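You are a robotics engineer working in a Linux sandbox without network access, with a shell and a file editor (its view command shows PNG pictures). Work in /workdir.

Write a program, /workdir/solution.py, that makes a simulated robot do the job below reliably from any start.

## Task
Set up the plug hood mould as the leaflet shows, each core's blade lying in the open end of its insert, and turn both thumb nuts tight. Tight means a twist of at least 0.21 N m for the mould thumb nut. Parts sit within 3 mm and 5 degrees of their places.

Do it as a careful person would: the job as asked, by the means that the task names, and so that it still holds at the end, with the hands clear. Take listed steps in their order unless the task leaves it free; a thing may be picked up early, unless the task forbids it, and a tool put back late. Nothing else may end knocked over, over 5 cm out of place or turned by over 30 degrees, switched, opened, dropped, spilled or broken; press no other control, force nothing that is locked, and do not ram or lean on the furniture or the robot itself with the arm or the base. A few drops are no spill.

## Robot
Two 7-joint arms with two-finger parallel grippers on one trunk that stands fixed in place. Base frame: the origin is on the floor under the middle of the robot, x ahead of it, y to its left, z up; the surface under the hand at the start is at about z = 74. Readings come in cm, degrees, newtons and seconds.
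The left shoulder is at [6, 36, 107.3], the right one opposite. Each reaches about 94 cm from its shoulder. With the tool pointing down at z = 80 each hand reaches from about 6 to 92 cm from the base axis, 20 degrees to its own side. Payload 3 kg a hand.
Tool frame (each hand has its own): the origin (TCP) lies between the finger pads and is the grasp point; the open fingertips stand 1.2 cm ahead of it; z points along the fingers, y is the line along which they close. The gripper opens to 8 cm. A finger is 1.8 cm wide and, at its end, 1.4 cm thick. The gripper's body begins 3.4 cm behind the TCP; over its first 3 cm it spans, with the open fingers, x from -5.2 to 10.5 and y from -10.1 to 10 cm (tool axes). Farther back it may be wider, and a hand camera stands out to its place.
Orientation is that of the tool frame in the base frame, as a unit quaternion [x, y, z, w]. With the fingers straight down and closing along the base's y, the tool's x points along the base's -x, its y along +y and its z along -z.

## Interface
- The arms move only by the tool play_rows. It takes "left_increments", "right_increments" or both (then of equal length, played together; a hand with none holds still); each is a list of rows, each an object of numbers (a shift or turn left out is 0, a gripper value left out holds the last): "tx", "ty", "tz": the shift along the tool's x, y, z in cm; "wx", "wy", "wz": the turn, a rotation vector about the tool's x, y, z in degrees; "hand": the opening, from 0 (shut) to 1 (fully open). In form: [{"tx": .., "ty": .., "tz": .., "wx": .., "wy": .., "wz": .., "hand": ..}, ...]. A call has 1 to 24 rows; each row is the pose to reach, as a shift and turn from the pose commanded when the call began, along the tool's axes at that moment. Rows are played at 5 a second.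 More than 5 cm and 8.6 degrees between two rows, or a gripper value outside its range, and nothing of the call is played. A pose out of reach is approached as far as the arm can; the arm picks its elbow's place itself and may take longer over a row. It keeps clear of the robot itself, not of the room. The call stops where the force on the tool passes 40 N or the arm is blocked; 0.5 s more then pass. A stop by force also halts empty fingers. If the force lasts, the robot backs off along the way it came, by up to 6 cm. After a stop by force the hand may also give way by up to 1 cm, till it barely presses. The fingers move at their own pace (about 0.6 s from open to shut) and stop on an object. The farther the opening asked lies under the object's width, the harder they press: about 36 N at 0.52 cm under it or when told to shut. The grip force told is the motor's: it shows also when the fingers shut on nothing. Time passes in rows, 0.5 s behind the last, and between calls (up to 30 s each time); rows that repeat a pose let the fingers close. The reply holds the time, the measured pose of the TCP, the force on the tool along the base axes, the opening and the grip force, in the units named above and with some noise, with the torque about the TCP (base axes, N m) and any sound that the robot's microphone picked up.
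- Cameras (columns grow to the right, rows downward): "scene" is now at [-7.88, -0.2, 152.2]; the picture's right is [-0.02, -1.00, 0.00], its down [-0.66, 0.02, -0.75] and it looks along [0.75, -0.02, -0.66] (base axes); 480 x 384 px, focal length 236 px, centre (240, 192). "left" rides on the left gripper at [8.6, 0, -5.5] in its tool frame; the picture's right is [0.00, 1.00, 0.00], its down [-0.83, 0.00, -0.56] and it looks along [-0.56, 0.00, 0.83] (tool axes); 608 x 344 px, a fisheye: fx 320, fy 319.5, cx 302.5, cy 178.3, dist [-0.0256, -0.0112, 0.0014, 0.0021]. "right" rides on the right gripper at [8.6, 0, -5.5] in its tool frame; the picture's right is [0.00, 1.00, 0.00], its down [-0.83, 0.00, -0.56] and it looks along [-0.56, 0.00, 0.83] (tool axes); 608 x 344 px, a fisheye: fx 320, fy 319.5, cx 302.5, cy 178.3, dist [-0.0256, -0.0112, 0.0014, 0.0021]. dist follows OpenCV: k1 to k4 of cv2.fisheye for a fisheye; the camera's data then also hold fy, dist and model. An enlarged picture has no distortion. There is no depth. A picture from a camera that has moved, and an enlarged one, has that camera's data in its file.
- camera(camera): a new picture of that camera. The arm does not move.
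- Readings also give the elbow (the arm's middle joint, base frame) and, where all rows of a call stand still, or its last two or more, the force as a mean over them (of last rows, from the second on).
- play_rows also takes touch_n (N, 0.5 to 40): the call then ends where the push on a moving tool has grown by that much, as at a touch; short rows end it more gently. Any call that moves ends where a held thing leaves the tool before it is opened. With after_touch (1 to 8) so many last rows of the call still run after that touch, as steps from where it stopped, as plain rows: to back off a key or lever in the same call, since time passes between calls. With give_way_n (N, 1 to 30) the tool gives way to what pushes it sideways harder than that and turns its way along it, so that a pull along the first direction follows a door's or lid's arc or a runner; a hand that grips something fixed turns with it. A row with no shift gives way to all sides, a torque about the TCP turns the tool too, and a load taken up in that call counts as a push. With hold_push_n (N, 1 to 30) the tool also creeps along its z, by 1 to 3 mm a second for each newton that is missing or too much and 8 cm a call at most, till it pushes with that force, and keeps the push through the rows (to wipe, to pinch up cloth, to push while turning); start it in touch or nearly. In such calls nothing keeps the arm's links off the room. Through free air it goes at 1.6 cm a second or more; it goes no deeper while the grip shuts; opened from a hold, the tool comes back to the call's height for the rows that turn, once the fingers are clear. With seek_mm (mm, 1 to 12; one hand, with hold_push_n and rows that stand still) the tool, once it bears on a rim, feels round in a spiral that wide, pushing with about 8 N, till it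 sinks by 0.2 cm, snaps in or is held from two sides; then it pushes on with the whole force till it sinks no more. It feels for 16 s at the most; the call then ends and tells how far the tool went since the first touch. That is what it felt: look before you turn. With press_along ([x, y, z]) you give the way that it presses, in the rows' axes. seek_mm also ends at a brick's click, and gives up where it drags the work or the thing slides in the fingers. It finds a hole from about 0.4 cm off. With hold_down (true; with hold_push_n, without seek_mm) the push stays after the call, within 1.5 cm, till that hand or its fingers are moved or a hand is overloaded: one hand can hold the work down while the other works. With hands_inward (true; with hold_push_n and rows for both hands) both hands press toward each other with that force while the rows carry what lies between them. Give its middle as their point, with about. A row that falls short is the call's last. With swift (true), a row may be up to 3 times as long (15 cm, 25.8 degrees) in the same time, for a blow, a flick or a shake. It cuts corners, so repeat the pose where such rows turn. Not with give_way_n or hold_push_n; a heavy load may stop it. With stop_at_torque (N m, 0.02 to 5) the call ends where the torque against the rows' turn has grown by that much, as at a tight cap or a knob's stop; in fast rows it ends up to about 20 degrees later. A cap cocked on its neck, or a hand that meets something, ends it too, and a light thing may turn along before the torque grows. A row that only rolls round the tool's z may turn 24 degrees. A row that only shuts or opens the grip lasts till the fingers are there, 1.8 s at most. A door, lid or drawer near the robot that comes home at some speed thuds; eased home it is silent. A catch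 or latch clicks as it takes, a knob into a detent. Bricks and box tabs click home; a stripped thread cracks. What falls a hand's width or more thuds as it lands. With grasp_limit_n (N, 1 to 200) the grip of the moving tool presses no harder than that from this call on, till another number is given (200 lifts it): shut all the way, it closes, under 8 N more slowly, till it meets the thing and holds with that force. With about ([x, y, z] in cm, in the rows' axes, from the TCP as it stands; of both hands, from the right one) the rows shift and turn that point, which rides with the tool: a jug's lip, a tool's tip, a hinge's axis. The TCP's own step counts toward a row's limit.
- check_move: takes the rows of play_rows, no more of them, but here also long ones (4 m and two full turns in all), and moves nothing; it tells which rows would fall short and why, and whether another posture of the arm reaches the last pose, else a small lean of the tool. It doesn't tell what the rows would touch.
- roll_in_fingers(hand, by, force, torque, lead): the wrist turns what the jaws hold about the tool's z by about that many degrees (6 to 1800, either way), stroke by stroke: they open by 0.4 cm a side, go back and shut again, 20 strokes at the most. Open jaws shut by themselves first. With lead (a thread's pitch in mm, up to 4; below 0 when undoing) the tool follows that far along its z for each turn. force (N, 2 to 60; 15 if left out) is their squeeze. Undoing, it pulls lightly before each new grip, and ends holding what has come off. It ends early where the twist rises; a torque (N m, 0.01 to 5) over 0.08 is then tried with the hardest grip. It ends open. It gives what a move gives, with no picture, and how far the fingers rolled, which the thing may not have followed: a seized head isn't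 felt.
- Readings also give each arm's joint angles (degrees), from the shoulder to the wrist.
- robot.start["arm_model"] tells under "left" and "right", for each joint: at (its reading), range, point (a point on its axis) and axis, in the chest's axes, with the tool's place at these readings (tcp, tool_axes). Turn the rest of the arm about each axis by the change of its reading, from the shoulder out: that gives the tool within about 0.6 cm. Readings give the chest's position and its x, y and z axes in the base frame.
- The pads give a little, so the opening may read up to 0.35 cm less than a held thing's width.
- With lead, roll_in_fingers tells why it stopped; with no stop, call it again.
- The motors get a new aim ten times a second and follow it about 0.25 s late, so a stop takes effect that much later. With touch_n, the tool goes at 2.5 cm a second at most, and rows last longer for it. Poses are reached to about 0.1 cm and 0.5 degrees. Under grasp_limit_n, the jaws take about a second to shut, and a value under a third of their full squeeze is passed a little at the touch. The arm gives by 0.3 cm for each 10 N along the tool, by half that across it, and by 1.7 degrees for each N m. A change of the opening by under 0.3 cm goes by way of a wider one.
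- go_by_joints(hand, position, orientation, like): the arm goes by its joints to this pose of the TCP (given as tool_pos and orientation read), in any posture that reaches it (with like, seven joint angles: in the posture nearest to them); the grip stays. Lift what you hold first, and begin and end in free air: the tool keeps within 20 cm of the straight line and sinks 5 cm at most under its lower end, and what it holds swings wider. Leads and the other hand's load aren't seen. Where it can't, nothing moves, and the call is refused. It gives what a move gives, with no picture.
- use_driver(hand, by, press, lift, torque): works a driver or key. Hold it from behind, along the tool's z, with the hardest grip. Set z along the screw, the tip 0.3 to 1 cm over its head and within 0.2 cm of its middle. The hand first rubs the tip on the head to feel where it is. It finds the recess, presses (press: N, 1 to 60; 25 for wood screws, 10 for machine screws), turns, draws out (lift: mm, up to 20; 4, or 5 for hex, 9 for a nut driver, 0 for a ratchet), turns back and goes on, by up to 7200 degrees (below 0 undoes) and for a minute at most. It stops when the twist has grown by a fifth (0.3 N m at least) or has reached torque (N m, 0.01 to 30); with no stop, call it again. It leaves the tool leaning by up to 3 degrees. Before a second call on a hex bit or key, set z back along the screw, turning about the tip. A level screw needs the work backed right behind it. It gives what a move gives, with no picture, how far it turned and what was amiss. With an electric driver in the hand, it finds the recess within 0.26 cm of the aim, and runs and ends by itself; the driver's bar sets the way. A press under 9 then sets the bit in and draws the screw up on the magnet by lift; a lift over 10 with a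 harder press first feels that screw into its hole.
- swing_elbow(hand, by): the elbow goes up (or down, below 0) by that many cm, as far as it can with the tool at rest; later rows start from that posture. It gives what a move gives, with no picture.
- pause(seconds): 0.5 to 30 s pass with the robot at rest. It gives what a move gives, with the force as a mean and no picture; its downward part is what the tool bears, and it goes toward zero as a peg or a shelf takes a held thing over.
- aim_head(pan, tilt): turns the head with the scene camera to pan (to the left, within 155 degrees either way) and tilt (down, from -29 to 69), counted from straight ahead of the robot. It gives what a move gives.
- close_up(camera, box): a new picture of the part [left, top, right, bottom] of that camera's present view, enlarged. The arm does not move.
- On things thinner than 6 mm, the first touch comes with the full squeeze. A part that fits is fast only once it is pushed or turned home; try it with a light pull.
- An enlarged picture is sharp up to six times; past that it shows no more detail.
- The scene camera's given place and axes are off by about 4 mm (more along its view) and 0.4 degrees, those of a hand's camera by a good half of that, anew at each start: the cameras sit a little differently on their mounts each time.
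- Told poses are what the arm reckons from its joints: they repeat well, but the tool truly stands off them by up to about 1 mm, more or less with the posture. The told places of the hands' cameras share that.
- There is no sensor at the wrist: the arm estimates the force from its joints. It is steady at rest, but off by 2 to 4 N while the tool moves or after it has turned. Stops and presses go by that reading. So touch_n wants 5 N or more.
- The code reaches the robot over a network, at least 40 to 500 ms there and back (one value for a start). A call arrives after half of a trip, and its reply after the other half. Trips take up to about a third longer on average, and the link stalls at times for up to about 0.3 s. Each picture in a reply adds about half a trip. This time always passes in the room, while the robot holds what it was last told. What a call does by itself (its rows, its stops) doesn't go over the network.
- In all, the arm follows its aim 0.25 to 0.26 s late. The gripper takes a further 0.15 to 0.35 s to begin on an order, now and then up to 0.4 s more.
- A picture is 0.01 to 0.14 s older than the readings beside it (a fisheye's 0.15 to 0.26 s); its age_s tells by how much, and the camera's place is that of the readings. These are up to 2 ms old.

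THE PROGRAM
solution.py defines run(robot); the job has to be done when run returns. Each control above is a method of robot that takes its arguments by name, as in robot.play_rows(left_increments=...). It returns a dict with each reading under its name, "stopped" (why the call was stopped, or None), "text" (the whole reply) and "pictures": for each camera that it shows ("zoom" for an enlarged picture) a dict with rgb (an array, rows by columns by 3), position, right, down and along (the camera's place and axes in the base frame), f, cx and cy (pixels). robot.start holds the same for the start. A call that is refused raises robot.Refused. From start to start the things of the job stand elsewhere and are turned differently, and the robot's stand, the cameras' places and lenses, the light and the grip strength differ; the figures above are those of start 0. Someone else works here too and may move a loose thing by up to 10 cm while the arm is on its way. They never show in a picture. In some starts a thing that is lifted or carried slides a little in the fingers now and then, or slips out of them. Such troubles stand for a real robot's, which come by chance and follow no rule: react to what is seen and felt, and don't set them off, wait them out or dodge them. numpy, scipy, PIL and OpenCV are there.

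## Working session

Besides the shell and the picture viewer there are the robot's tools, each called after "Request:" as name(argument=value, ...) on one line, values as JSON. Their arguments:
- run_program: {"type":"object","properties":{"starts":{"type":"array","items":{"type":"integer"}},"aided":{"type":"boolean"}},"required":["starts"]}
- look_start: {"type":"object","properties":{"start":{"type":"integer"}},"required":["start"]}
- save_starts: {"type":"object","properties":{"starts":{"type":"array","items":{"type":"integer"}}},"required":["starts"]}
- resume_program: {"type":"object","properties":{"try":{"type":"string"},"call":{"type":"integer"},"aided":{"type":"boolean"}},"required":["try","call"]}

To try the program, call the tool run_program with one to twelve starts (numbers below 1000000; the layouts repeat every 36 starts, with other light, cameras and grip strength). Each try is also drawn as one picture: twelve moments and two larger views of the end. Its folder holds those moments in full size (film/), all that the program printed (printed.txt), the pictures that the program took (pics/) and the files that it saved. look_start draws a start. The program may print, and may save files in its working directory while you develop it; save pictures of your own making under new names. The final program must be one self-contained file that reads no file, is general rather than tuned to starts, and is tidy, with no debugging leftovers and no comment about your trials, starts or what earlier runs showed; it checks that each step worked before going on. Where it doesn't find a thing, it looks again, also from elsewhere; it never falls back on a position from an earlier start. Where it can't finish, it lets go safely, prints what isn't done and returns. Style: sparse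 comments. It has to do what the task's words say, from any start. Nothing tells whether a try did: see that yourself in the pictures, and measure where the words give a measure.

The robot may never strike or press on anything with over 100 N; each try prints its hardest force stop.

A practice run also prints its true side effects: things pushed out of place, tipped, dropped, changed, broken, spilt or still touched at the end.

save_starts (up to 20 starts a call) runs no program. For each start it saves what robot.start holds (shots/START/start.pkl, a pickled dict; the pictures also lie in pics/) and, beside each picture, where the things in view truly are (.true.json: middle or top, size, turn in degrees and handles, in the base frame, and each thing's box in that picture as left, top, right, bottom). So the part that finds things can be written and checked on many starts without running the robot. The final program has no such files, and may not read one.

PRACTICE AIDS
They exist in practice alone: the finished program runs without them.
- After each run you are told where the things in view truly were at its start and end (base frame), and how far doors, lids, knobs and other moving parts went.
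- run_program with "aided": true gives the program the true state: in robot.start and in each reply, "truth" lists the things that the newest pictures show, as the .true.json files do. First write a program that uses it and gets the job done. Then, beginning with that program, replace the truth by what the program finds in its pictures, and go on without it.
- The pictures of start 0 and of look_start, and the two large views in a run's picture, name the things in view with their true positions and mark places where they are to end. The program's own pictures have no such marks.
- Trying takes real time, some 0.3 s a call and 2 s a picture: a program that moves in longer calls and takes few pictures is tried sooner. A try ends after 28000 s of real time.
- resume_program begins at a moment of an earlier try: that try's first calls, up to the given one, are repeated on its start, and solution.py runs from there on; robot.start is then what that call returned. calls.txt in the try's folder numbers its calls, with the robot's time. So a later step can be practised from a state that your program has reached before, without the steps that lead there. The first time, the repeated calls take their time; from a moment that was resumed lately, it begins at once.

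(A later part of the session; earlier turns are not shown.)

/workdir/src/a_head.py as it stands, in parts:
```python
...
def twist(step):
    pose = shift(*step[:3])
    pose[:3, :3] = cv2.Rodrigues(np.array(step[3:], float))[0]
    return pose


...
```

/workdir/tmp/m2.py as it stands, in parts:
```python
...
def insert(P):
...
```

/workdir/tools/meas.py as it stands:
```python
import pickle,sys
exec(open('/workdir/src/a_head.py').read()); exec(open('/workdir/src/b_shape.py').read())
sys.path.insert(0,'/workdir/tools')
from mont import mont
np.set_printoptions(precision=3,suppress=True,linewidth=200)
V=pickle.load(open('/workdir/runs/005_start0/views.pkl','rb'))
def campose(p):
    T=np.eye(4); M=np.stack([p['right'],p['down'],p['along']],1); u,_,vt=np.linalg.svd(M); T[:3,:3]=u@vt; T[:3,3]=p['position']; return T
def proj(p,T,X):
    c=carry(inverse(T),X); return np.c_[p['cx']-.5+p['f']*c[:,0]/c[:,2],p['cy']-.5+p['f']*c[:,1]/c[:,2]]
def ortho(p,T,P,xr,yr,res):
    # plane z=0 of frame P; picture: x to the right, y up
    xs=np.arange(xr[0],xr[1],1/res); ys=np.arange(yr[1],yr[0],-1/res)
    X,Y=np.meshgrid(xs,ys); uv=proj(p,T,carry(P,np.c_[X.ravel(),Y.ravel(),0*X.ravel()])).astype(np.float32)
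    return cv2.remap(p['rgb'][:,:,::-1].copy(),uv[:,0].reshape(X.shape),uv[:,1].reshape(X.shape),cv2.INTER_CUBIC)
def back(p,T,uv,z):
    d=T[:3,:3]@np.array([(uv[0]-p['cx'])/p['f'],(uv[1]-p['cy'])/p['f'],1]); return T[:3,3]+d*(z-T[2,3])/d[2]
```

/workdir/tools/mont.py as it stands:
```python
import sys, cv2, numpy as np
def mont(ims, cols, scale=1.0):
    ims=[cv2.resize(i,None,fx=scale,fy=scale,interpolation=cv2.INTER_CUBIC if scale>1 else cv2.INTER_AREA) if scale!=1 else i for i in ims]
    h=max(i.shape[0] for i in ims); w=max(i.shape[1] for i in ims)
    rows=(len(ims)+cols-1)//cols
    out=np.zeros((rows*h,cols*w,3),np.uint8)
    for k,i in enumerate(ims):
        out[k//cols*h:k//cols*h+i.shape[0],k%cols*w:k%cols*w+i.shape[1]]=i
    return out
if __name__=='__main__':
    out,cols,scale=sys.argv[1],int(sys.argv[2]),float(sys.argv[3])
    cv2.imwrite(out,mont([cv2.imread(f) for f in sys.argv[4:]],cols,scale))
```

Request:
run_program(starts=[0,1,2,3,4,5,6,7,8,9,10,11], aided=true)

```text
start 0: the program ran to its end; ended at 7 s after 9 calls; force stops 0; side effects: none; picture: runs/008_start0/film.png
truly, at the start (base frame, cm): brass cavity insert middle [52.1, 13.1, 75.0], turned 157.0 degrees; wide core pin middle [58.8, -2.1, 75.6], turned 3.0 degrees; copper cavity insert middle [57.6, 7.9, 75.0], turned -95.0 degrees; slim core pin middle [54.9, -3.3, 75.6], turned 177.0 degrees; copper cavity insert middle [50.4, 5.0, 75.0], turned -80.0 degrees; slim core pin middle [55.2, -19.5, 75.6], turned -109.0 degrees; brass cavity insert middle [68.3, 19.2, 75.0], turned -88.0 degrees; wide core pin middle [86.9, -12.5, 75.6], turned -20.0 degrees; guide pin middle [87.6, 8.6, 76.1], turned -31.0 degrees; guide pin middle [93.6, 23.3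, 76.1], turned -84.0 degrees; mould top plate middle [77.5, -3.6, 74.8], turned -88.0 degrees; sprue bush middle [54.7, -9.6, 75.2], turned -174.0 degrees; mould thumb nut middle [85.0, 31.1, 74.8], turned -171.0 degrees; mould thumb nut middle [62.3, -20.6, 74.8], turned -65.0 degrees; mould bolster middle [68.0, -1.0, 77.6], turned -90.0 degrees; nylon spacer middle [65.0, -33.9, 78.3], turned -90.0 degrees
truly, at the end (base frame, cm): brass cavity insert middle [52.1, 13.1, 75.0], turned 157.0 degrees; wide core pin middle [58.8, -2.1, 75.6], turned 3.0 degrees; copper cavity insert middle [57.6, 7.9, 75.0], turned -95.0 degrees; slim core pin middle [54.9, -3.3, 75.6], turned 177.0 degrees; copper cavity insert middle [50.4, 5.0, 75.0], turned -80.0 degrees; slim core pin middle [55.2, -19.5, 75.6], turned -109.0 degrees; brass cavity insert middle [68.3, 19.2, 75.0], turned -88.0 degrees; wide core pin middle [86.9, -12.5, 75.6], turned -20.0 degrees; guide pin middle [87.6, 8.6, 76.1], turned -31.0 degrees; guide pin middle [93.6, 23.3, 76.1], turned -84.0 degrees; mould top plate middle [77.5, -3.6, 74.8], turned -88.0 degrees; sprue bush middle [54.7, -9.6, 75.2], turned -174.0 degrees; mould thumb nut middle [85.0, 31.1, 74.8], turned -171.0 degrees; mould thumb nut middle [62.3, -20.6, 74.8], turned -65.0 degrees; nylon spacer middle [65.0, -39.5, 78.3], turned -90.0 degrees; nylon spacer middle [65.0, -33.9, 78.3], turned -90.0 degrees

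start 1: the program ran to its end; ended at 9 s after 9 calls; force stops 0; side effects: none; picture: runs/008_start1/film.png
truly, at the start (base frame, cm): brass cavity insert middle [58.0, 25.6, 75.0], turned -99.0 degrees; wide core pin middle [83.2, -26.6, 75.6], turned 70.0 degrees; copper cavity insert middle [65.5, 21.9, 75.0], turned -88.0 degrees; slim core pin middle [47.0, -14.9, 75.6], turned 169.0 degrees; copper cavity insert middle [54.7, 14.6, 75.0], turned -94.0 degrees; slim core pin middle [49.9, 3.4, 75.6], turned 19.0 degrees; brass cavity insert middle [67.1, 16.8, 75.0], turned -72.0 degrees; wide core pin middle [83.4, -14.0, 75.6], turned 25.0 degrees; guide pin middle [50.3, -2.5, 76.1], turned 77.0 degrees; guide pin middle [70.6, 3.0, 76.1], turned -107.0 degrees; mould top plate middle [76.3, -1.4, 74.8], turned -91.0 degrees; sprue bush middle [66.3, -18.8, 75.2], turned 164.0 degrees; mould thumb nut middle [84.2, 9.5, 74.8], turned -110.0 degrees; mould thumb nut middle [84.2, -0.2, 74.8], turned -165.0 degrees; mould bolster middle [63.0, -1.0, 77.6], turned -90.0 degrees; nylon spacer middle [60.0, -33.9, 78.3], turned -90.0 degrees
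truly, at the end (base frame, cm): brass cavity insert middle [58.0, 25.6, 75.0], turned -99.0 degrees; wide core pin middle [83.2, -26.6, 75.6], turned 70.0 degrees; copper cavity insert middle [65.5, 21.9, 75.0], turned -88.0 degrees; slim core pin middle [47.0, -14.9, 75.6], turned 169.0 degrees; copper cavity insert middle [54.7, 14.6, 75.0], turned -94.0 degrees; slim core pin middle [49.9, 3.4, 75.6], turned 19.0 degrees; brass cavity insert middle [67.1, 16.8, 75.0], turned -72.0 degrees; wide core pin middle [83.4, -14.0, 75.6], turned 25.0 degrees; guide pin middle [50.3, -2.5, 76.1], turned 77.0 degrees; guide pin middle [70.6, 3.0, 76.1], turned -107.0 degrees; mould top plate middle [76.3, -1.4, 74.8], turned -91.0 degrees; sprue bush middle [66.3, -18.8, 75.2], turned 164.0 degrees; mould thumb nut middle [84.2, 9.5, 74.8], turned -110.0 degrees; mould thumb nut middle [84.2, -0.2, 74.8], turned -165.0 degrees; nylon spacer middle [60.0, -39.5, 78.3], turned -90.0 degrees; nylon spacer middle [60.0, -33.9, 78.3], turned -90.0 degrees

start 2: the program ran to its end; ended at 7 s after 9 calls; force stops 0; side effects: none; picture: runs/008_start2/film.png
truly, at the start (base frame, cm): brass cavity insert middle [69.2, 14.6, 75.0], turned -75.0 degrees; wide core pin middle [49.3, 2.6, 75.6], turned 159.0 degrees; copper cavity insert middle [62.0, 16.7, 75.0], turned -85.0 degrees; slim core pin middle [83.1, -22.7, 75.6], turned -35.0 degrees; copper cavity insert middle [55.5, 5.2, 75.0], turned -88.0 degrees; slim core pin middle [46.6, -13.5, 75.6], turned -127.0 degrees; brass cavity insert middle [68.5, 6.9, 75.0], turned -72.0 degrees; wide core pin middle [47.2, -24.1, 75.6], turned -169.0 degrees; guide pin middle [79.3, 15.4, 76.1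], turned 105.0 degrees; guide pin middle [81.8, -7.7, 76.1], turned 152.0 degrees; mould top plate middle [74.3, -10.5, 74.8], turned -99.0 degrees; sprue bush middle [67.8, -27.7, 75.2], turned 67.0 degrees; mould thumb nut middle [84.0, -2.1, 74.8], turned 73.0 degrees; mould thumb nut middle [51.5, -31.7, 74.8], turned 149.0 degrees; guide rod middle [72.5, -43.9, 84.2], turned -90.0 degrees; press iron middle [80.0, -46.7, 87.8], turned -90.0 degrees
truly, at the end (base frame, cm): brass cavity insert middle [69.2, 14.6, 75.0], turned -75.0 degrees; wide core pin middle [49.3, 2.6, 75.6], turned 159.0 degrees; copper cavity insert middle [62.0, 16.7, 75.0], turned -85.0 degrees; slim core pin middle [83.1, -22.7, 75.6], turned -35.0 degrees; copper cavity insert middle [55.5, 5.2, 75.0], turned -88.0 degrees; slim core pin middle [46.6, -13.5, 75.6], turned -127.0 degrees; brass cavity insert middle [68.5, 6.9, 75.0], turned -72.0 degrees; wide core pin middle [47.2, -24.1, 75.6], turned -169.0 degrees; guide pin middle [79.3, 15.4, 76.1], turned 105.0 degrees; guide pin middle [81.8, -7.7, 76.1], turned 152.0 degrees; mould top plate middle [74.3, -10.5, 74.8], turned -99.0 degrees; sprue bush middle [67.8, -27.7, 75.2], turned 67.0 degrees; mould thumb nut middle [84.0, -2.1, 74.8], turned 73.0 degrees; mould thumb nut middle [51.5, -31.7, 74.8], turned 149.0 degrees; nylon spacer middle [60.0, -49.5, 78.3], turned -90.0 degrees; nylon spacer middle [60.0, -43.9, 78.3], turned -90.0 degrees

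start 3: the program ran to its end; ended at 6 s after 9 calls; force stops 0; side effects: none; picture: runs/008_start3/film.png
truly, at the start (base frame, cm): brass cavity insert middle [61.2, 22.0, 75.0], turned -53.0 degrees; wide core pin middle [55.6, 7.2, 75.6], turned -129.0 degrees; copper cavity insert middle [74.9, 26.0, 75.0], turned -94.0 degrees; slim core pin middle [52.4, -0.9, 75.6], turned -12.0 degrees; copper cavity insert middle [57.8, 16.5, 75.0], turned -80.0 degrees; slim core pin middle [57.8, -10.9, 75.6], turned -42.0 degrees; brass cavity insert middle [71.0, 19.1, 75.0], turned 83.0 degrees; wide core pin middle [47.4, -8.1, 75.6], turned 108.0 degrees; guide pin middle [75.2, 14.7, 76.1], turned -51.0 degrees; guide pin middle [75.4, 5.5, 76.1], turned -9.0 degrees; mould top plate middle [81.1, 0.3, 74.8], turned -94.0 degrees; sprue bush middle [70.4, -21.9, 75.2], turned -101.0 degrees; mould thumb nut middle [88.9, 11.1, 74.8], turned -106.0 degrees; mould thumb nut middle [76.3, -23.3, 74.8], turned -134.0 degrees; nylon spacer middle [65.0, -33.9, 78.3], turned -90.0 degrees; return spring middle [71.0, -33.9, 79.0], turned -90.0 degrees
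truly, at the end (base frame, cm): brass cavity insert middle [61.2, 22.0, 75.0], turned -53.0 degrees; wide core pin middle [55.6, 7.2, 75.6], turned -129.0 degrees; copper cavity insert middle [74.9, 26.0, 75.0], turned -94.0 degrees; slim core pin middle [52.4, -0.9, 75.6], turned -12.0 degrees; copper cavity insert middle [57.8, 16.5, 75.0], turned -80.0 degrees; slim core pin middle [57.8, -10.9, 75.6], turned -42.0 degrees; brass cavity insert middle [71.0, 19.1, 75.0], turned 83.0 degrees; wide core pin middle [47.4, -8.1, 75.6], turned 108.0 degrees; guide pin middle [75.2, 14.7, 76.1], turned -51.0 degrees; guide pin middle [75.4, 5.5, 76.1], turned -9.0 degrees; mould top plate middle [81.1, 0.3, 74.8], turned -94.0 degrees; sprue bush middle [70.4, -21.9, 75.2], turned -101.0 degrees; mould thumb nut middle [88.9, 11.1, 74.8], turned -106.0 degrees; mould thumb nut middle [76.3, -23.3, 74.8], turned -134.0 degrees; nylon spacer middle [65.0, -39.5, 78.3], turned -90.0 degrees; nylon spacer middle [65.0, -33.9, 78.3], turned -90.0 degrees

start 4: the program ran to its end; ended at 7 s after 9 calls; force stops 0; side effects: none; picture: runs/008_start4/film.png
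truly, at the start (base frame, cm): brass cavity insert middle [47.8, 22.4, 75.0], turned -98.0 degrees; wide core pin middle [47.7, -6.2, 75.6], turned -83.0 degrees; copper cavity insert middle [61.4, 26.5, 75.0], turned -97.0 degrees; slim core pin middle [60.7, -18.1, 75.6], turned 93.0 degrees; copper cavity insert middle [47.4, 9.6, 75.0], turned -60.0 degrees; slim core pin middle [72.1, -17.1, 75.6], turned -179.0 degrees; brass cavity insert middle [63.8, 19.9, 75.0], turned -66.0 degrees; wide core pin middle [52.5, -13.3, 75.6], turned 105.0 degrees; guide pin middle [74.2, 31.0, 76.1], turned 103.0 degrees; guide pin middle [55.1, 15.7, 76.1], turned 27.0 degrees; mould top plate middle [72.8, 1.4, 74.8], turned -86.0 degrees; sprue bush middle [42.9, -12.0, 75.2], turned -156.0 degrees; mould thumb nut middle [78.9, 7.5, 74.8], turned -3.0 degrees; mould thumb nut middle [81.5, 2.2, 74.8], turned 111.0 degrees; nylon spacer middle [60.0, -33.9, 78.3], turned -90.0 degrees; guide rod middle [72.5, -33.9, 84.2], turned -90.0 degrees
truly, at the end (base frame, cm): brass cavity insert middle [47.8, 22.4, 75.0], turned -98.0 degrees; wide core pin middle [47.7, -6.2, 75.6], turned -83.0 degrees; copper cavity insert middle [61.4, 26.5, 75.0], turned -97.0 degrees; slim core pin middle [60.7, -18.1, 75.6], turned 93.0 degrees; copper cavity insert middle [47.4, 9.6, 75.0], turned -60.0 degrees; slim core pin middle [72.1, -17.1, 75.6], turned -179.0 degrees; brass cavity insert middle [63.8, 19.9, 75.0], turned -66.0 degrees; wide core pin middle [52.5, -13.3, 75.6], turned 105.0 degrees; guide pin middle [74.2, 31.0, 76.1], turned 103.0 degrees; guide pin middle [55.1, 15.7, 76.1], turned 27.0 degrees; mould top plate middle [72.8, 1.4, 74.8], turned -86.0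 degrees; sprue bush middle [42.9, -12.0, 75.2], turned -156.0 degrees; mould thumb nut middle [78.9, 7.5, 74.8], turned -3.0 degrees; mould thumb nut middle [81.5, 2.2, 74.8], turned 111.0 degrees; nylon spacer middle [60.0, -39.5, 78.3], turned -90.0 degrees; nylon spacer middle [60.0, -33.9, 78.3], turned -90.0 degrees

start 5: the program ran to its end; ended at 6 s after 9 calls; force stops 0; side effects: none; picture: runs/008_start5/film.png
truly, at the start (base frame, cm): brass cavity insert middle [49.8, 7.5, 75.0], turned -110.0 degrees; wide core pin middle [51.5, -20.9, 75.6], turned -8.0 degrees; copper cavity insert middle [64.5, 15.3, 75.0], turned -67.0 degrees; slim core pin middle [45.2, -9.4, 75.6], turned 159.0 degrees; copper cavity insert middle [49.7, -1.2, 75.0], turned -88.0 degrees; slim core pin middle [55.5, -28.7, 75.6], turned -161.0 degrees; brass cavity insert middle [60.8, 7.0, 75.0], turned -85.0 degrees; wide core pin middle [35.0, -21.0, 75.6], turned 123.0 degrees; guide pin middle [50.2, 3.1, 76.1], turned -41.0 degrees; guide pin middle [65.4, 6.2, 76.1], turned -47.0 degrees; mould top plate middle [76.2, -10.7, 74.8], turned -94.0 degrees; sprue bush middle [47.5, -28.1, 75.2], turned -124.0 degrees; mould thumb nut middle [84.3, -3.5, 74.8], turned -1.0 degrees; mould thumb nut middle [52.4, -10.7, 74.8], turned -165.0 degrees; guide rod middle [72.5, -43.9, 84.2], turned -90.0 degrees; mould bolster middle [63.0, -11.0, 77.6], turned -90.0 degrees
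truly, at the end (base frame, cm): brass cavity insert middle [49.8, 7.5, 75.0], turned -110.0 degrees; wide core pin middle [51.5, -20.9, 75.6], turned -8.0 degrees; copper cavity insert middle [64.5, 15.3, 75.0], turned -67.0 degrees; slim core pin middle [45.2, -9.4, 75.6], turned 159.0 degrees; copper cavity insert middle [49.7, -1.2, 75.0], turned -88.0 degrees; slim core pin middle [55.5, -28.7, 75.6], turned -161.0 degrees; brass cavity insert middle [60.8, 7.0, 75.0], turned -85.0 degrees; wide core pin middle [35.0, -21.0, 75.6], turned 123.0 degrees; guide pin middle [50.2, 3.1, 76.1], turned -41.0 degrees; guide pin middle [65.4, 6.2, 76.1], turned -47.0 degrees; mould top plate middle [76.2, -10.7, 74.8], turned -94.0 degrees; sprue bush middle [47.5, -28.1, 75.2], turned -124.0 degrees; mould thumb nut middle [84.3, -3.5, 74.8], turned -1.0 degrees; mould thumb nut middle [52.4, -10.7, 74.8], turned -165.0 degrees; nylon spacer middle [60.0, -49.5, 78.3], turned -90.0 degrees; nylon spacer middle [60.0, -43.9, 78.3], turned -90.0 degrees

start 6: the program ran to its end; ended at 6 s after 9 calls; force stops 0; side effects: none; picture: runs/008_start6/film.png
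truly, at the start (base frame, cm): brass cavity insert middle [58.0, 21.3, 75.0], turned -147.0 degrees; wide core pin middle [52.5, -30.9, 75.6], turned -75.0 degrees; copper cavity insert middle [67.1, 17.8, 75.0], turned 23.0 degrees; slim core pin middle [53.4, -25.8, 75.6], turned -80.0 degrees; copper cavity insert middle [47.7, -0.4, 75.0], turned -156.0 degrees; slim core pin middle [39.0, -30.9, 75.6], turned 161.0 degrees; brass cavity insert middle [66.6, 10.8, 75.0], turned 176.0 degrees; wide core pin middle [62.8, -30.2, 75.6], turned 29.0 degrees; guide pin middle [68.7, 5.4, 76.1], turned 8.0 degrees; guide pin middle [61.7, 4.7, 76.1], turned 160.0 degrees; mould top plate middle [73.5, -13.2, 74.8], turned -88.0 degrees; sprue bush middle [74.1, -37.9, 75.4], turned 179.0 degrees; mould thumb nut middle [82.1, -11.4, 74.8], turned 174.0 degrees; mould thumb nut middle [81.4, -0.5, 74.8], turned 127.0 degrees; guide pin block middle [78.0, 8.7, 74.9], turned -90.0 degrees; mould bolster middle [63.0, -11.0, 77.6], turned -90.0 degrees
truly, at the end (base frame, cm): brass cavity insert middle [58.0, 21.3, 75.0], turned -147.0 degrees; wide core pin middle [52.5, -30.9, 75.6], turned -75.0 degrees; copper cavity insert middle [67.1, 17.8, 75.0], turned 23.0 degrees; slim core pin middle [53.4, -25.8, 75.6], turned -80.0 degrees; copper cavity insert middle [47.7, -0.4, 75.0], turned -156.0 degrees; slim core pin middle [39.0, -30.9, 75.6], turned 161.0 degrees; brass cavity insert middle [66.6, 10.8, 75.0], turned 176.0 degrees; wide core pin middle [62.8, -30.2, 75.6], turned 29.0 degrees; guide pin middle [68.7, 5.4, 76.1], turned 8.0 degrees; guide pin middle [61.7, 4.7, 76.1], turned 160.0 degrees; mould top plate middle [73.5, -13.2, 74.8], turned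 -88.0 degrees; sprue bush middle [74.1, -37.9, 75.4], turned 179.0 degrees; mould thumb nut middle [82.1, -11.4, 74.8], turned 174.0 degrees; mould thumb nut middle [81.4, -0.5, 74.8], turned 127.0 degrees; nylon spacer middle [60.0, -49.5, 78.3], turned -90.0 degrees; nylon spacer middle [60.0, -43.9, 78.3], turned -90.0 degrees

start 7: the program ran to its end; ended at 7 s after 9 calls; force stops 0; side effects: none; picture: runs/008_start7/film.png
truly, at the start (base frame, cm): brass cavity insert middle [56.9, 19.6, 75.0], turned -114.0 degrees; wide core pin middle [54.7, -29.8, 75.6], turned -115.0 degrees; copper cavity insert middle [64.6, 15.3, 75.0], turned -109.0 degrees; slim core pin middle [86.6, -31.2, 75.6], turned 65.0 degrees; copper cavity insert middle [50.4, 6.6, 75.0], turned -86.0 degrees; slim core pin middle [67.9, -32.0, 75.6], turned 40.0 degrees; brass cavity insert middle [53.9, 11.5, 75.0], turned -86.0 degrees; wide core pin middle [48.7, -14.0, 75.6], turned -43.0 degrees; guide pin middle [79.8, -18.9, 76.1], turned -39.0 degrees; guide pin middle [80.6, -12.2, 76.1], turned -20.0 degrees; mould top plate middle [72.7, -7.7, 74.8], turned -93.0 degrees; sprue bush middle [83.3, -25.5, 75.2], turned -122.0 degrees; mould thumb nut middle [80.8, -3.5, 74.8], turned 176.0 degrees; mould thumb nut middle [63.8, -24.1, 74.8], turned -175.0 degrees; guide rod middle [72.5, -38.9, 84.2], turned -90.0 degrees; press iron middle [80.0, -41.7, 87.8], turned -90.0 degrees
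truly, at the end (base frame, cm): brass cavity insert middle [56.9, 19.6, 75.0], turned -114.0 degrees; wide core pin middle [54.7, -29.8, 75.6], turned -115.0 degrees; copper cavity insert middle [64.6, 15.3, 75.0], turned -109.0 degrees; slim core pin middle [86.6, -31.2, 75.6], turned 65.0 degrees; copper cavity insert middle [50.4, 6.6, 75.0], turned -86.0 degrees; slim core pin middle [67.9, -32.0, 75.6], turned 40.0 degrees; brass cavity insert middle [53.9, 11.5, 75.0], turned -86.0 degrees; wide core pin middle [48.7, -14.0, 75.6], turned -43.0 degrees; guide pin middle [79.8, -18.9, 76.1], turned -39.0 degrees; guide pin middle [80.6, -12.2, 76.1], turned -20.0 degrees; mould top plate middle [72.7, -7.7, 74.8], turned -93.0 degrees; sprue bush middle [83.3, -25.5, 75.2], turned -122.0 degrees; mould thumb nut middle [80.8, -3.5, 74.8], turned 176.0 degrees; mould thumb nut middle [63.8, -24.1, 74.8], turned -175.0 degrees; nylon spacer middle [60.0, -44.5, 78.3], turned -90.0 degrees; nylon spacer middle [60.0, -38.9, 78.3], turned -90.0 degrees

start 8: the program ran to its end; ended at 8 s after 9 calls; force stops 0; side effects: none; picture: runs/008_start8/film.png
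truly, at the start (base frame, cm): brass cavity insert middle [52.3, 14.3, 75.0], turned -90.0 degrees; wide core pin middle [51.5, -9.8, 75.6], turned -37.0 degrees; copper cavity insert middle [74.1, 19.0, 75.0], turned -83.0 degrees; slim core pin middle [50.7, -0.4, 75.6], turned 70.0 degrees; copper cavity insert middle [61.1, 11.9, 75.0], turned 70.0 degrees; slim core pin middle [53.1, -20.6, 75.6], turned -65.0 degrees; brass cavity insert middle [70.6, 11.4, 75.0], turned 42.0 degrees; wide core pin middle [59.1, -12.6, 75.6], turned -3.0 degrees; guide pin middle [64.2, -22.8, 76.1], turned -115.0 degrees; guide pin middle [86.1, 6.3, 76.1], turned 16.0 degrees; mould top plate middle [80.0, -6.0, 74.8], turned -90.0 degrees; sprue bush middle [76.2, -28.8, 75.2], turned -23.0 degrees; mould thumb nut middle [85.4, 22.1, 74.8], turned 91.0 degrees; mould thumb nut middle [87.8, -8.4, 74.8], turned -161.0 degrees; mould bolster middle [68.0, -6.0, 77.6], turned -90.0 degrees; nylon spacer middle [65.0, -38.9, 78.3], turned -90.0 degrees
truly, at the end (base frame, cm): brass cavity insert middle [52.3, 14.3, 75.0], turned -90.0 degrees; wide core pin middle [51.5, -9.8, 75.6], turned -37.0 degrees; copper cavity insert middle [74.1, 19.0, 75.0], turned -83.0 degrees; slim core pin middle [50.7, -0.4, 75.6], turned 70.0 degrees; copper cavity insert middle [61.1, 11.9, 75.0], turned 70.0 degrees; slim core pin middle [53.1, -20.6, 75.6], turned -65.0 degrees; brass cavity insert middle [70.6, 11.4, 75.0], turned 42.0 degrees; wide core pin middle [59.1, -12.6, 75.6], turned -3.0 degrees; guide pin middle [64.2, -22.8, 76.1], turned -115.0 degrees; guide pin middle [86.1, 6.3, 76.1], turned 16.0 degrees; mould top plate middle [80.0, -6.0, 74.8], turned -90.0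 degrees; sprue bush middle [76.2, -28.8, 75.2], turned -23.0 degrees; mould thumb nut middle [85.4, 22.1, 74.8], turned 91.0 degrees; mould thumb nut middle [87.8, -8.4, 74.8], turned -161.0 degrees; nylon spacer middle [65.0, -44.5, 78.3], turned -90.0 degrees; nylon spacer middle [65.0, -38.9, 78.3], turned -90.0 degrees

start 9: the program ran to its end; ended at 7 s after 9 calls; force stops 0; side effects: none; picture: runs/008_start9/film.png
truly, at the start (base frame, cm): brass cavity insert middle [50.4, 18.1, 75.0], turned -84.0 degrees; wide core pin middle [59.0, -26.1, 75.6], turned -31.0 degrees; copper cavity insert middle [61.7, 21.4, 75.0], turned -97.0 degrees; slim core pin middle [67.1, -26.2, 75.6], turned -122.0 degrees; copper cavity insert middle [52.4, 9.8, 75.0], turned 93.0 degrees; slim core pin middle [82.3, 5.2, 75.6], turned -117.0 degrees; brass cavity insert middle [65.0, 9.8, 75.0], turned -89.0 degrees; wide core pin middle [74.1, -9.0, 75.6], turned 13.0 degrees; guide pin middle [72.1, -2.7, 76.1], turned 34.0 degrees; guide pin middle [75.7, 21.0, 76.1], turned 176.0 degrees; mould top plate middle [46.2, -5.3, 74.8], turned 59.0 degrees; sprue bush middle [82.9, -4.7, 75.2], turned 172.0 degrees; mould thumb nut middle [72.1, 6.1, 74.8], turned 147.0 degrees; mould thumb nut middle [77.3, -18.2, 74.8], turned -106.0 degrees; mould bolster middle [63.0, -6.0, 77.6], turned -90.0 degrees; nylon spacer middle [60.0, -38.9, 78.3], turned -90.0 degrees
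truly, at the end (base frame, cm): brass cavity insert middle [50.4, 18.1, 75.0], turned -84.0 degrees; wide core pin middle [59.0, -26.1, 75.6], turned -31.0 degrees; copper cavity insert middle [61.7, 21.4, 75.0], turned -97.0 degrees; slim core pin middle [67.1, -26.2, 75.6], turned -122.0 degrees; copper cavity insert middle [52.4, 9.8, 75.0], turned 93.0 degrees; slim core pin middle [82.3, 5.2, 75.6], turned -117.0 degrees; brass cavity insert middle [65.0, 9.8, 75.0], turned -89.0 degrees; wide core pin middle [74.1, -9.0, 75.6], turned 13.0 degrees; guide pin middle [72.1, -2.7, 76.1], turned 34.0 degrees; guide pin middle [75.7, 21.0, 76.1], turned 176.0 degrees; mould top plate middle [46.2, -5.3, 74.8], turned 59.0 degrees; sprue bush middle [82.9, -4.7, 75.2], turned 172.0 degrees; mould thumb nut middle [72.1, 6.1, 74.8], turned 147.0 degrees; mould thumb nut middle [77.3, -18.2, 74.8], turned -106.0 degrees; nylon spacer middle [60.0, -44.5, 78.3], turned -90.0 degrees; nylon spacer middle [60.0, -38.9, 78.3], turned -90.0 degrees

start 10: the program ran to its end; ended at 9 s after 9 calls; force stops 0; side effects: none; picture: runs/008_start10/film.png
truly, at the start (base frame, cm): brass cavity insert middle [53.1, 7.1, 75.0], turned -59.0 degrees; wide core pin middle [55.1, -31.1, 75.6], turned 133.0 degrees; copper cavity insert middle [64.3, 18.9, 75.0], turned -103.0 degrees; slim core pin middle [62.5, -29.9, 75.6], turned 79.0 degrees; copper cavity insert middle [59.1, 10.6, 75.0], turned -103.0 degrees; slim core pin middle [48.8, -13.6, 75.6], turned -168.0 degrees; brass cavity insert middle [66.4, 12.3, 75.0], turned -105.0 degrees; wide core pin middle [71.3, -27.8, 75.6], turned 165.0 degrees; guide pin middle [53.5, -7.0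, 76.1], turned 120.0 degrees; guide pin middle [52.9, 2.4, 76.1], turned 59.0 degrees; mould top plate middle [72.7, -6.9, 74.8], turned -89.0 degrees; sprue bush middle [79.7, -31.6, 75.2], turned 32.0 degrees; mould thumb nut middle [72.2, 25.1, 74.8], turned 42.0 degrees; mould thumb nut middle [80.0, -19.0, 74.8], turned -163.0 degrees; nylon spacer middle [60.0, -38.9, 78.3], turned -90.0 degrees; mould bolster middle [63.0, -6.0, 77.6], turned -90.0 degrees
truly, at the end (base frame, cm): brass cavity insert middle [53.1, 7.1, 75.0], turned -59.0 degrees; wide core pin middle [55.1, -31.1, 75.6], turned 133.0 degrees; copper cavity insert middle [64.3, 18.9, 75.0], turned -103.0 degrees; slim core pin middle [62.5, -29.9, 75.6], turned 79.0 degrees; copper cavity insert middle [59.1, 10.6, 75.0], turned -103.0 degrees; slim core pin middle [48.8, -13.6, 75.6], turned -168.0 degrees; brass cavity insert middle [66.4, 12.3, 75.0], turned -105.0 degrees; wide core pin middle [71.3, -27.8, 75.6], turned 165.0 degrees; guide pin middle [53.5, -7.0, 76.1], turned 120.0 degrees; guide pin middle [52.9, 2.4, 76.1], turned 59.0 degrees; mould top plate middle [72.7, -6.9, 74.8], turned -89.0 degrees; sprue bush middle [79.7, -31.6, 75.2], turned 32.0 degrees; mould thumb nut middle [72.2, 25.1, 74.8], turned 42.0 degrees; mould thumb nut middle [80.0, -19.0, 74.8], turned -163.0 degrees; nylon spacer middle [60.0, -44.5, 78.3], turned -90.0 degrees; nylon spacer middle [60.0, -38.9, 78.3], turned -90.0 degrees

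start 11: the program ran to its end; ended at 5 s after 9 calls; force stops 0; side effects: none; picture: runs/008_start11/film.png
truly, at the start (base frame, cm): brass cavity insert middle [65.9, 29.1, 75.0], turned -163.0 degrees; wide core pin middle [41.1, -1.3, 75.6], turned 88.0 degrees; copper cavity insert middle [63.4, 22.2, 75.0], turned -96.0 degrees; slim core pin middle [54.1, -7.5, 75.6], turned 17.0 degrees; copper cavity insert middle [49.6, 19.2, 75.0], turned -133.0 degrees; slim core pin middle [64.2, -24.2, 75.6], turned -179.0 degrees; brass cavity insert middle [66.8, 16.0, 75.0], turned -120.0 degrees; wide core pin middle [50.9, 0.5, 75.6], turned 45.0 degrees; guide pin middle [82.6, 28.4, 76.1], turned 100.0 degrees; guide pin middle [70.3, 2.4, 76.1], turned 49.0 degrees; mould top plate middle [75.0, -1.0, 74.8], turned -90.0 degrees; sprue bush middle [84.3, -14.7, 75.2], turned 7.0 degrees; mould thumb nut middle [83.4, -9.1, 74.8], turned 57.0 degrees; mould thumb nut middle [83.2, 5.3, 74.8], turned 46.0 degrees; nylon spacer middle [60.0, -33.9, 78.3], turned -90.0 degrees; return spring middle [66.0, -33.9, 79.0], turned -90.0 degrees
truly, at the end (base frame, cm): brass cavity insert middle [65.9, 29.1, 75.0], turned -163.0 degrees; wide core pin middle [41.1, -1.3, 75.6], turned 88.0 degrees; copper cavity insert middle [63.4, 22.2, 75.0], turned -96.0 degrees; slim core pin middle [54.1, -7.5, 75.6], turned 17.0 degrees; copper cavity insert middle [49.6, 19.2, 75.0], turned -133.0 degrees; slim core pin middle [64.2, -24.2, 75.6], turned -179.0 degrees; brass cavity insert middle [66.8, 16.0, 75.0], turned -120.0 degrees; wide core pin middle [50.9, 0.5, 75.6], turned 45.0 degrees; guide pin middle [82.6, 28.4, 76.1],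 turned 100.0 degrees; guide pin middle [70.3, 2.4, 76.1], turned 49.0 degrees; mould top plate middle [75.0, -1.0, 74.8], turned -90.0 degrees; sprue bush middle [84.3, -14.7, 75.2], turned 7.0 degrees; mould thumb nut middle [83.4, -9.1, 74.8], turned 57.0 degrees; mould thumb nut middle [83.2, 5.3, 74.8], turned 46.0 degrees; nylon spacer middle [60.0, -39.5, 78.3], turned -90.0 degrees; nylon spacer middle [60.0, -33.9, 78.3], turned -90.0 degrees
```

```bash
cd /workdir; python3 - <<'EOF'
import sys,pickle,cv2,numpy as np; sys.path.insert(0,'tools')
from mont import mont
ims=[]
for s in (6,7):
    V=pickle.load(open(f'runs/008_start{s}/survey.pkl','rb'))
    print([(p['f'],p['cx'],p['cy']) for p in V],[p['along'] for p in V][::5])
    ims.append(mont([p['rgb'][:,:,::-1] for p in V],3))
cv2.imwrite('tmp/a.png',mont(ims,1))
EOF
```

```text
[(1080.0, 720.0, 383.9), (1080.0, 240.0, 383.9), (1080.0, -240.0, 383.9), (1080.0, 720.0, 0.1), (1080.0, 240.0, 0.1), (1080.0, -240.0, 0.1)] [array([ 6.938e-01,  1.000e-04, -7.201e-01]), array([ 6.938e-01,  2.000e-04, -7.201e-01])]
[(1079.4, 719.8, 384.0), (1079.7, 240.0, 384.0), (1079.4, -239.8, 384.0), (1079.4, 719.8, 0.0), (1079.7, 240.0, 0.0), (1079.4, -239.8, 0.0)] [array([ 6.945e-01, -3.000e-04, -7.195e-01]), array([ 6.945e-01, -3.000e-04, -7.195e-01])]
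```

View /workdir/tmp/a.png

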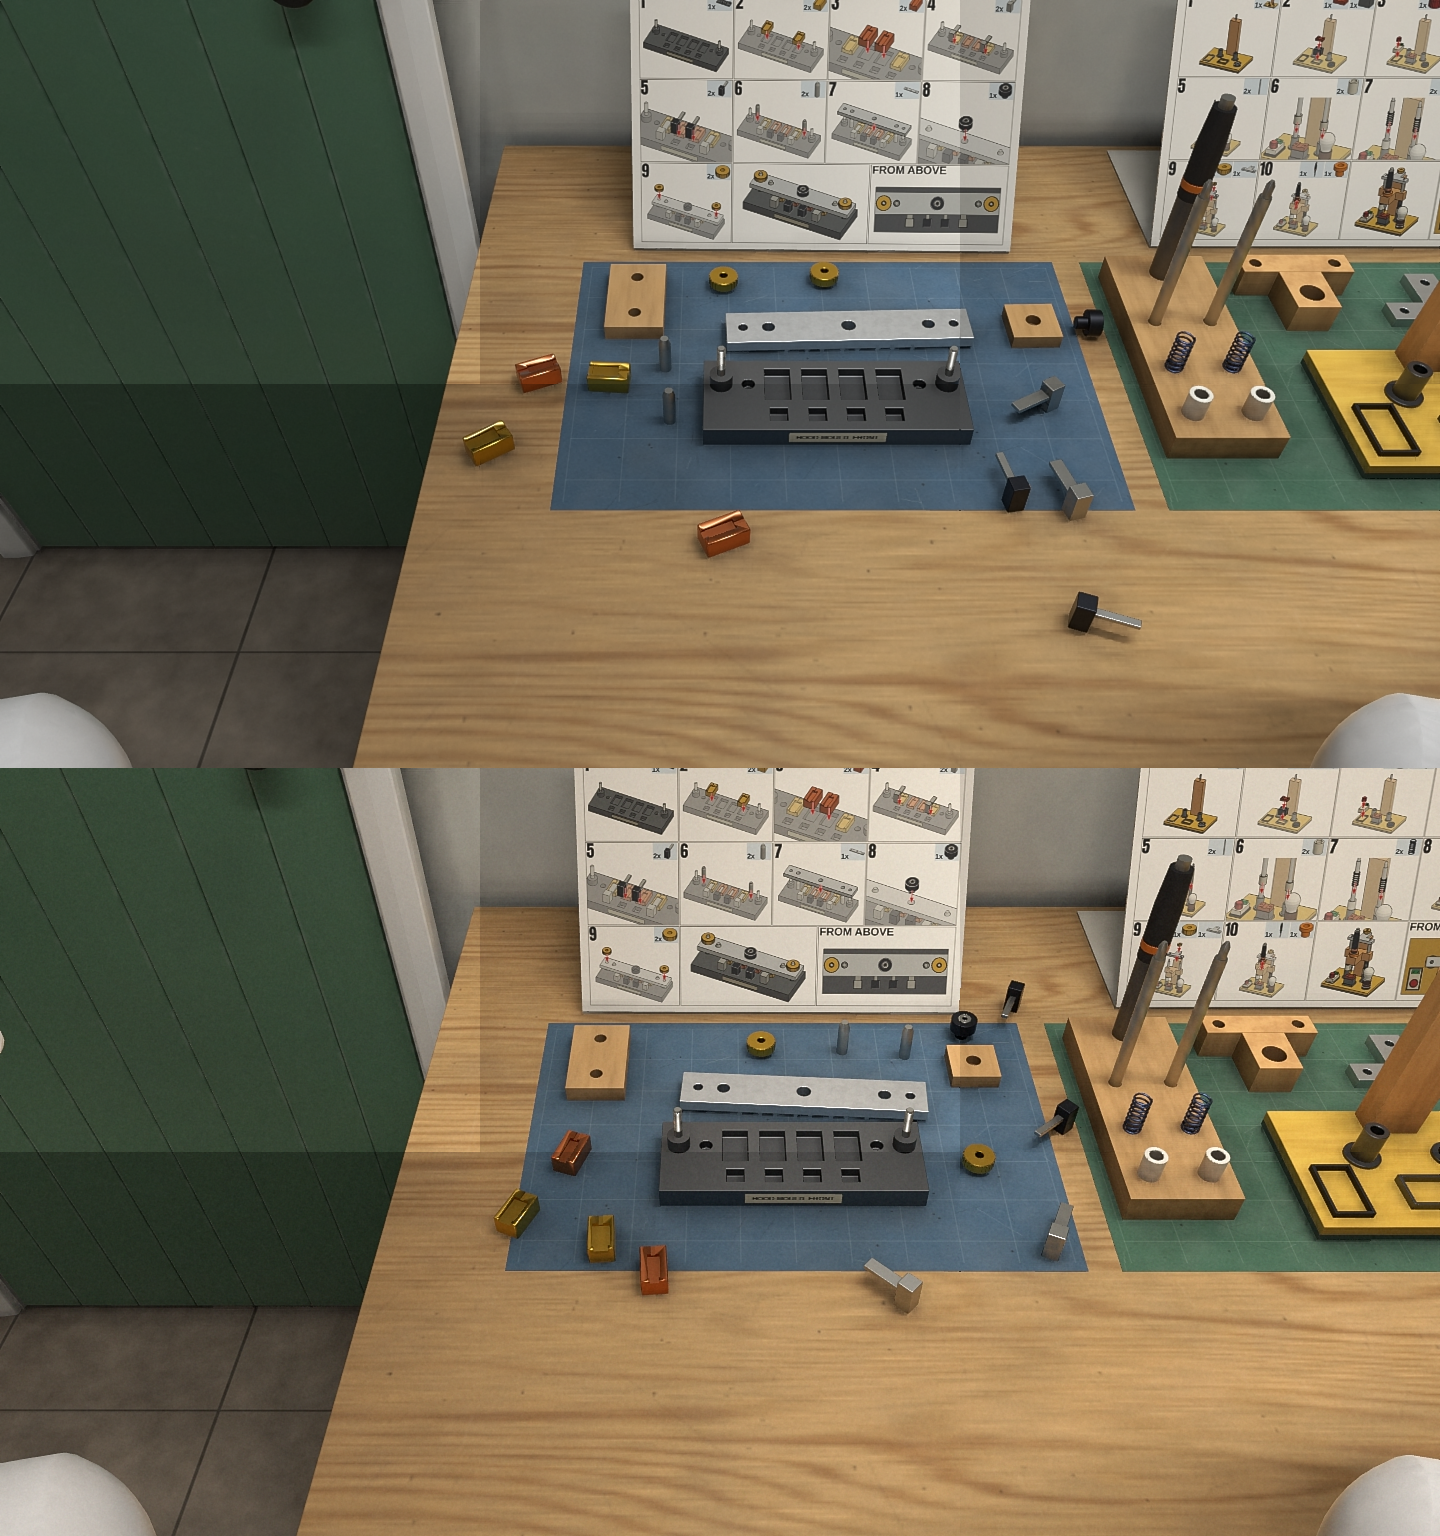

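```bash
cd /workdir; python3 - <<'EOF'
exec(open('/workdir/tools/meas.py').read())
from scipy.optimize import least_squares
p=pickle.load(open('runs/008_start7/survey.pkl','rb'))[0]; T0=campose(p)
B=np.array([63,-6,74.])
pts=B+np.array([[-4.5,12.5,0],[-4.5,-12.5,0],[1.3,8.2,2.37],[1.3,-8.2,2.37],[20,22.7,1.8],[10,16.7,0],[-3,-32.9,5.6],[17.8,2.5,1.6]])
uv=np.array([[660,1205],[928,1205],[706,1145],[876,1145],[573,1025],[625,1100],[1157,1156],[761,1040]])-[0,768]
r=least_squares(lambda x:np.r_[(proj(p,T0@twist(x),pts)-uv).ravel(),x[:3]/.4,x[3:]/.007],np.zeros(6)); print(r.x,r.fun[:16]); T=T0@twist(r.x)
for n,u,z in [('leaf bl',(583,1011),0),('leaf br',(958,1011),0),('leaf2 bl',(1117,1008),0),('bushblock fl',(951,1086),0),('bb fr',(998,1086),0),('bb top bl',(945,1046),1.8),('bb top br',(993,1046),1.8),('bb hole',(973,1060),1.8),('pb hole',(600,1038),1.8),('pb hole',(596,1073),1.8),('rack fl',(1124,1218),0),('rack fr',(1234,1218),0),('rack top fl',(1131,1198),3),('rack top fr',(1244,1198),3),('rack top bl',(1070,1018),3),('rack bl',(1063,1038),0),('rod',(1115,1083),3),('rod2',(1172,1083),3),('iron',(1123,1035),3),('table edge',(474,908),0),('table edge',(298,1534),0),('press fl',(1318,1236),0),('press bl',(1262,1122),0),('mat',(506,1271),0),('mat',(1088,1271),0),('mat',(549,1023),0)]:
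    print(n,back(p,T,(u[0],u[1]-768),74+z)-B)
def ony(uv,y):
    d=T[:3,:3]@np.array([(uv[0]-p['cx'])/p['f'],(uv[1]-p['cy'])/p['f'],1]); return T[:3,3]+d*(y-T[1,3])/d[1]-B
print(ony((575,0),back(p,T,(583,243),74)[1]),ony((968,0),back(p,T,(958,243),74)[1]),ony((1141,0),back(p,T,(1117,240),74)[1]))
import json
q=json.load(open('runs/004_start0/pics/004_zoom.json')); q={k:np.array(v) for k,v in q.items()}; Tq=campose(q)
d=Tq[:3,:3]@np.array([(85/1.6-q['cx'])/q['f'],(82/1.6-q['cy'])/q['f'],1]); 
for x in(96,98,100,102): print(Tq[:3,3]+d*(x-Tq[0,3])/d[0]-[68,-1,74])
EOF
```

```text
[-0.473  0.277  0.688 -0.003 -0.005 -0.002] [-0.196  1.407 -2.027  1.82   0.035 -0.361  0.762 -0.138  1.671 -0.456  0.074  0.108 -0.511 -1.609  0.207 -0.709]
leaf bl [24.657 22.446  0.   ]
leaf br [ 24.708 -19.799   0.   ]
leaf2 bl [ 25.267 -37.814   0.   ]
bushblock fl [ 12.275 -17.219   0.   ]
bb fr [ 12.282 -22.133   0.   ]
bb top bl [ 16.575 -16.928   1.8  ]
bb top br [ 16.583 -22.021   1.8  ]
bb hole [ 14.336 -19.544   1.8  ]
pb hole [17.836 19.829  1.8  ]
pb hole [12.248 19.791  1.8  ]
rack fl [ -5.774 -30.693   0.   ]
rack fr [ -5.753 -40.911   0.   ]
rack top fl [ -5.94  -30.484   3.   ]
rack top fr [ -5.919 -40.741   3.   ]
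rack top bl [ 19.794 -30.615   3.   ]
rack bl [ 20.036 -30.597   0.   ]
rod [  9.493 -32.875   3.   ]
rod2 [  9.502 -38.612   3.   ]
iron [ 16.977 -35.582   3.   ]
table edge [45.189 38.067  0.   ]
table edge [-36.382  37.851   0.   ]
press fl [ -7.896 -47.891   0.   ]
press bl [  6.965 -47.87    0.   ]
mat [-12.08   25.947   0.   ]
mat [-11.962 -25.916   0.   ]
mat [22.536 26.041  0.   ]
[38.022 22.446 22.173] [ 39.865 -19.799  21.24 ] [ 38.239 -37.814  22.051]
[28.    19.554 31.858]
[30.    19.915 30.966]
[32.    20.276 30.074]
[34.    20.637 29.182]
```

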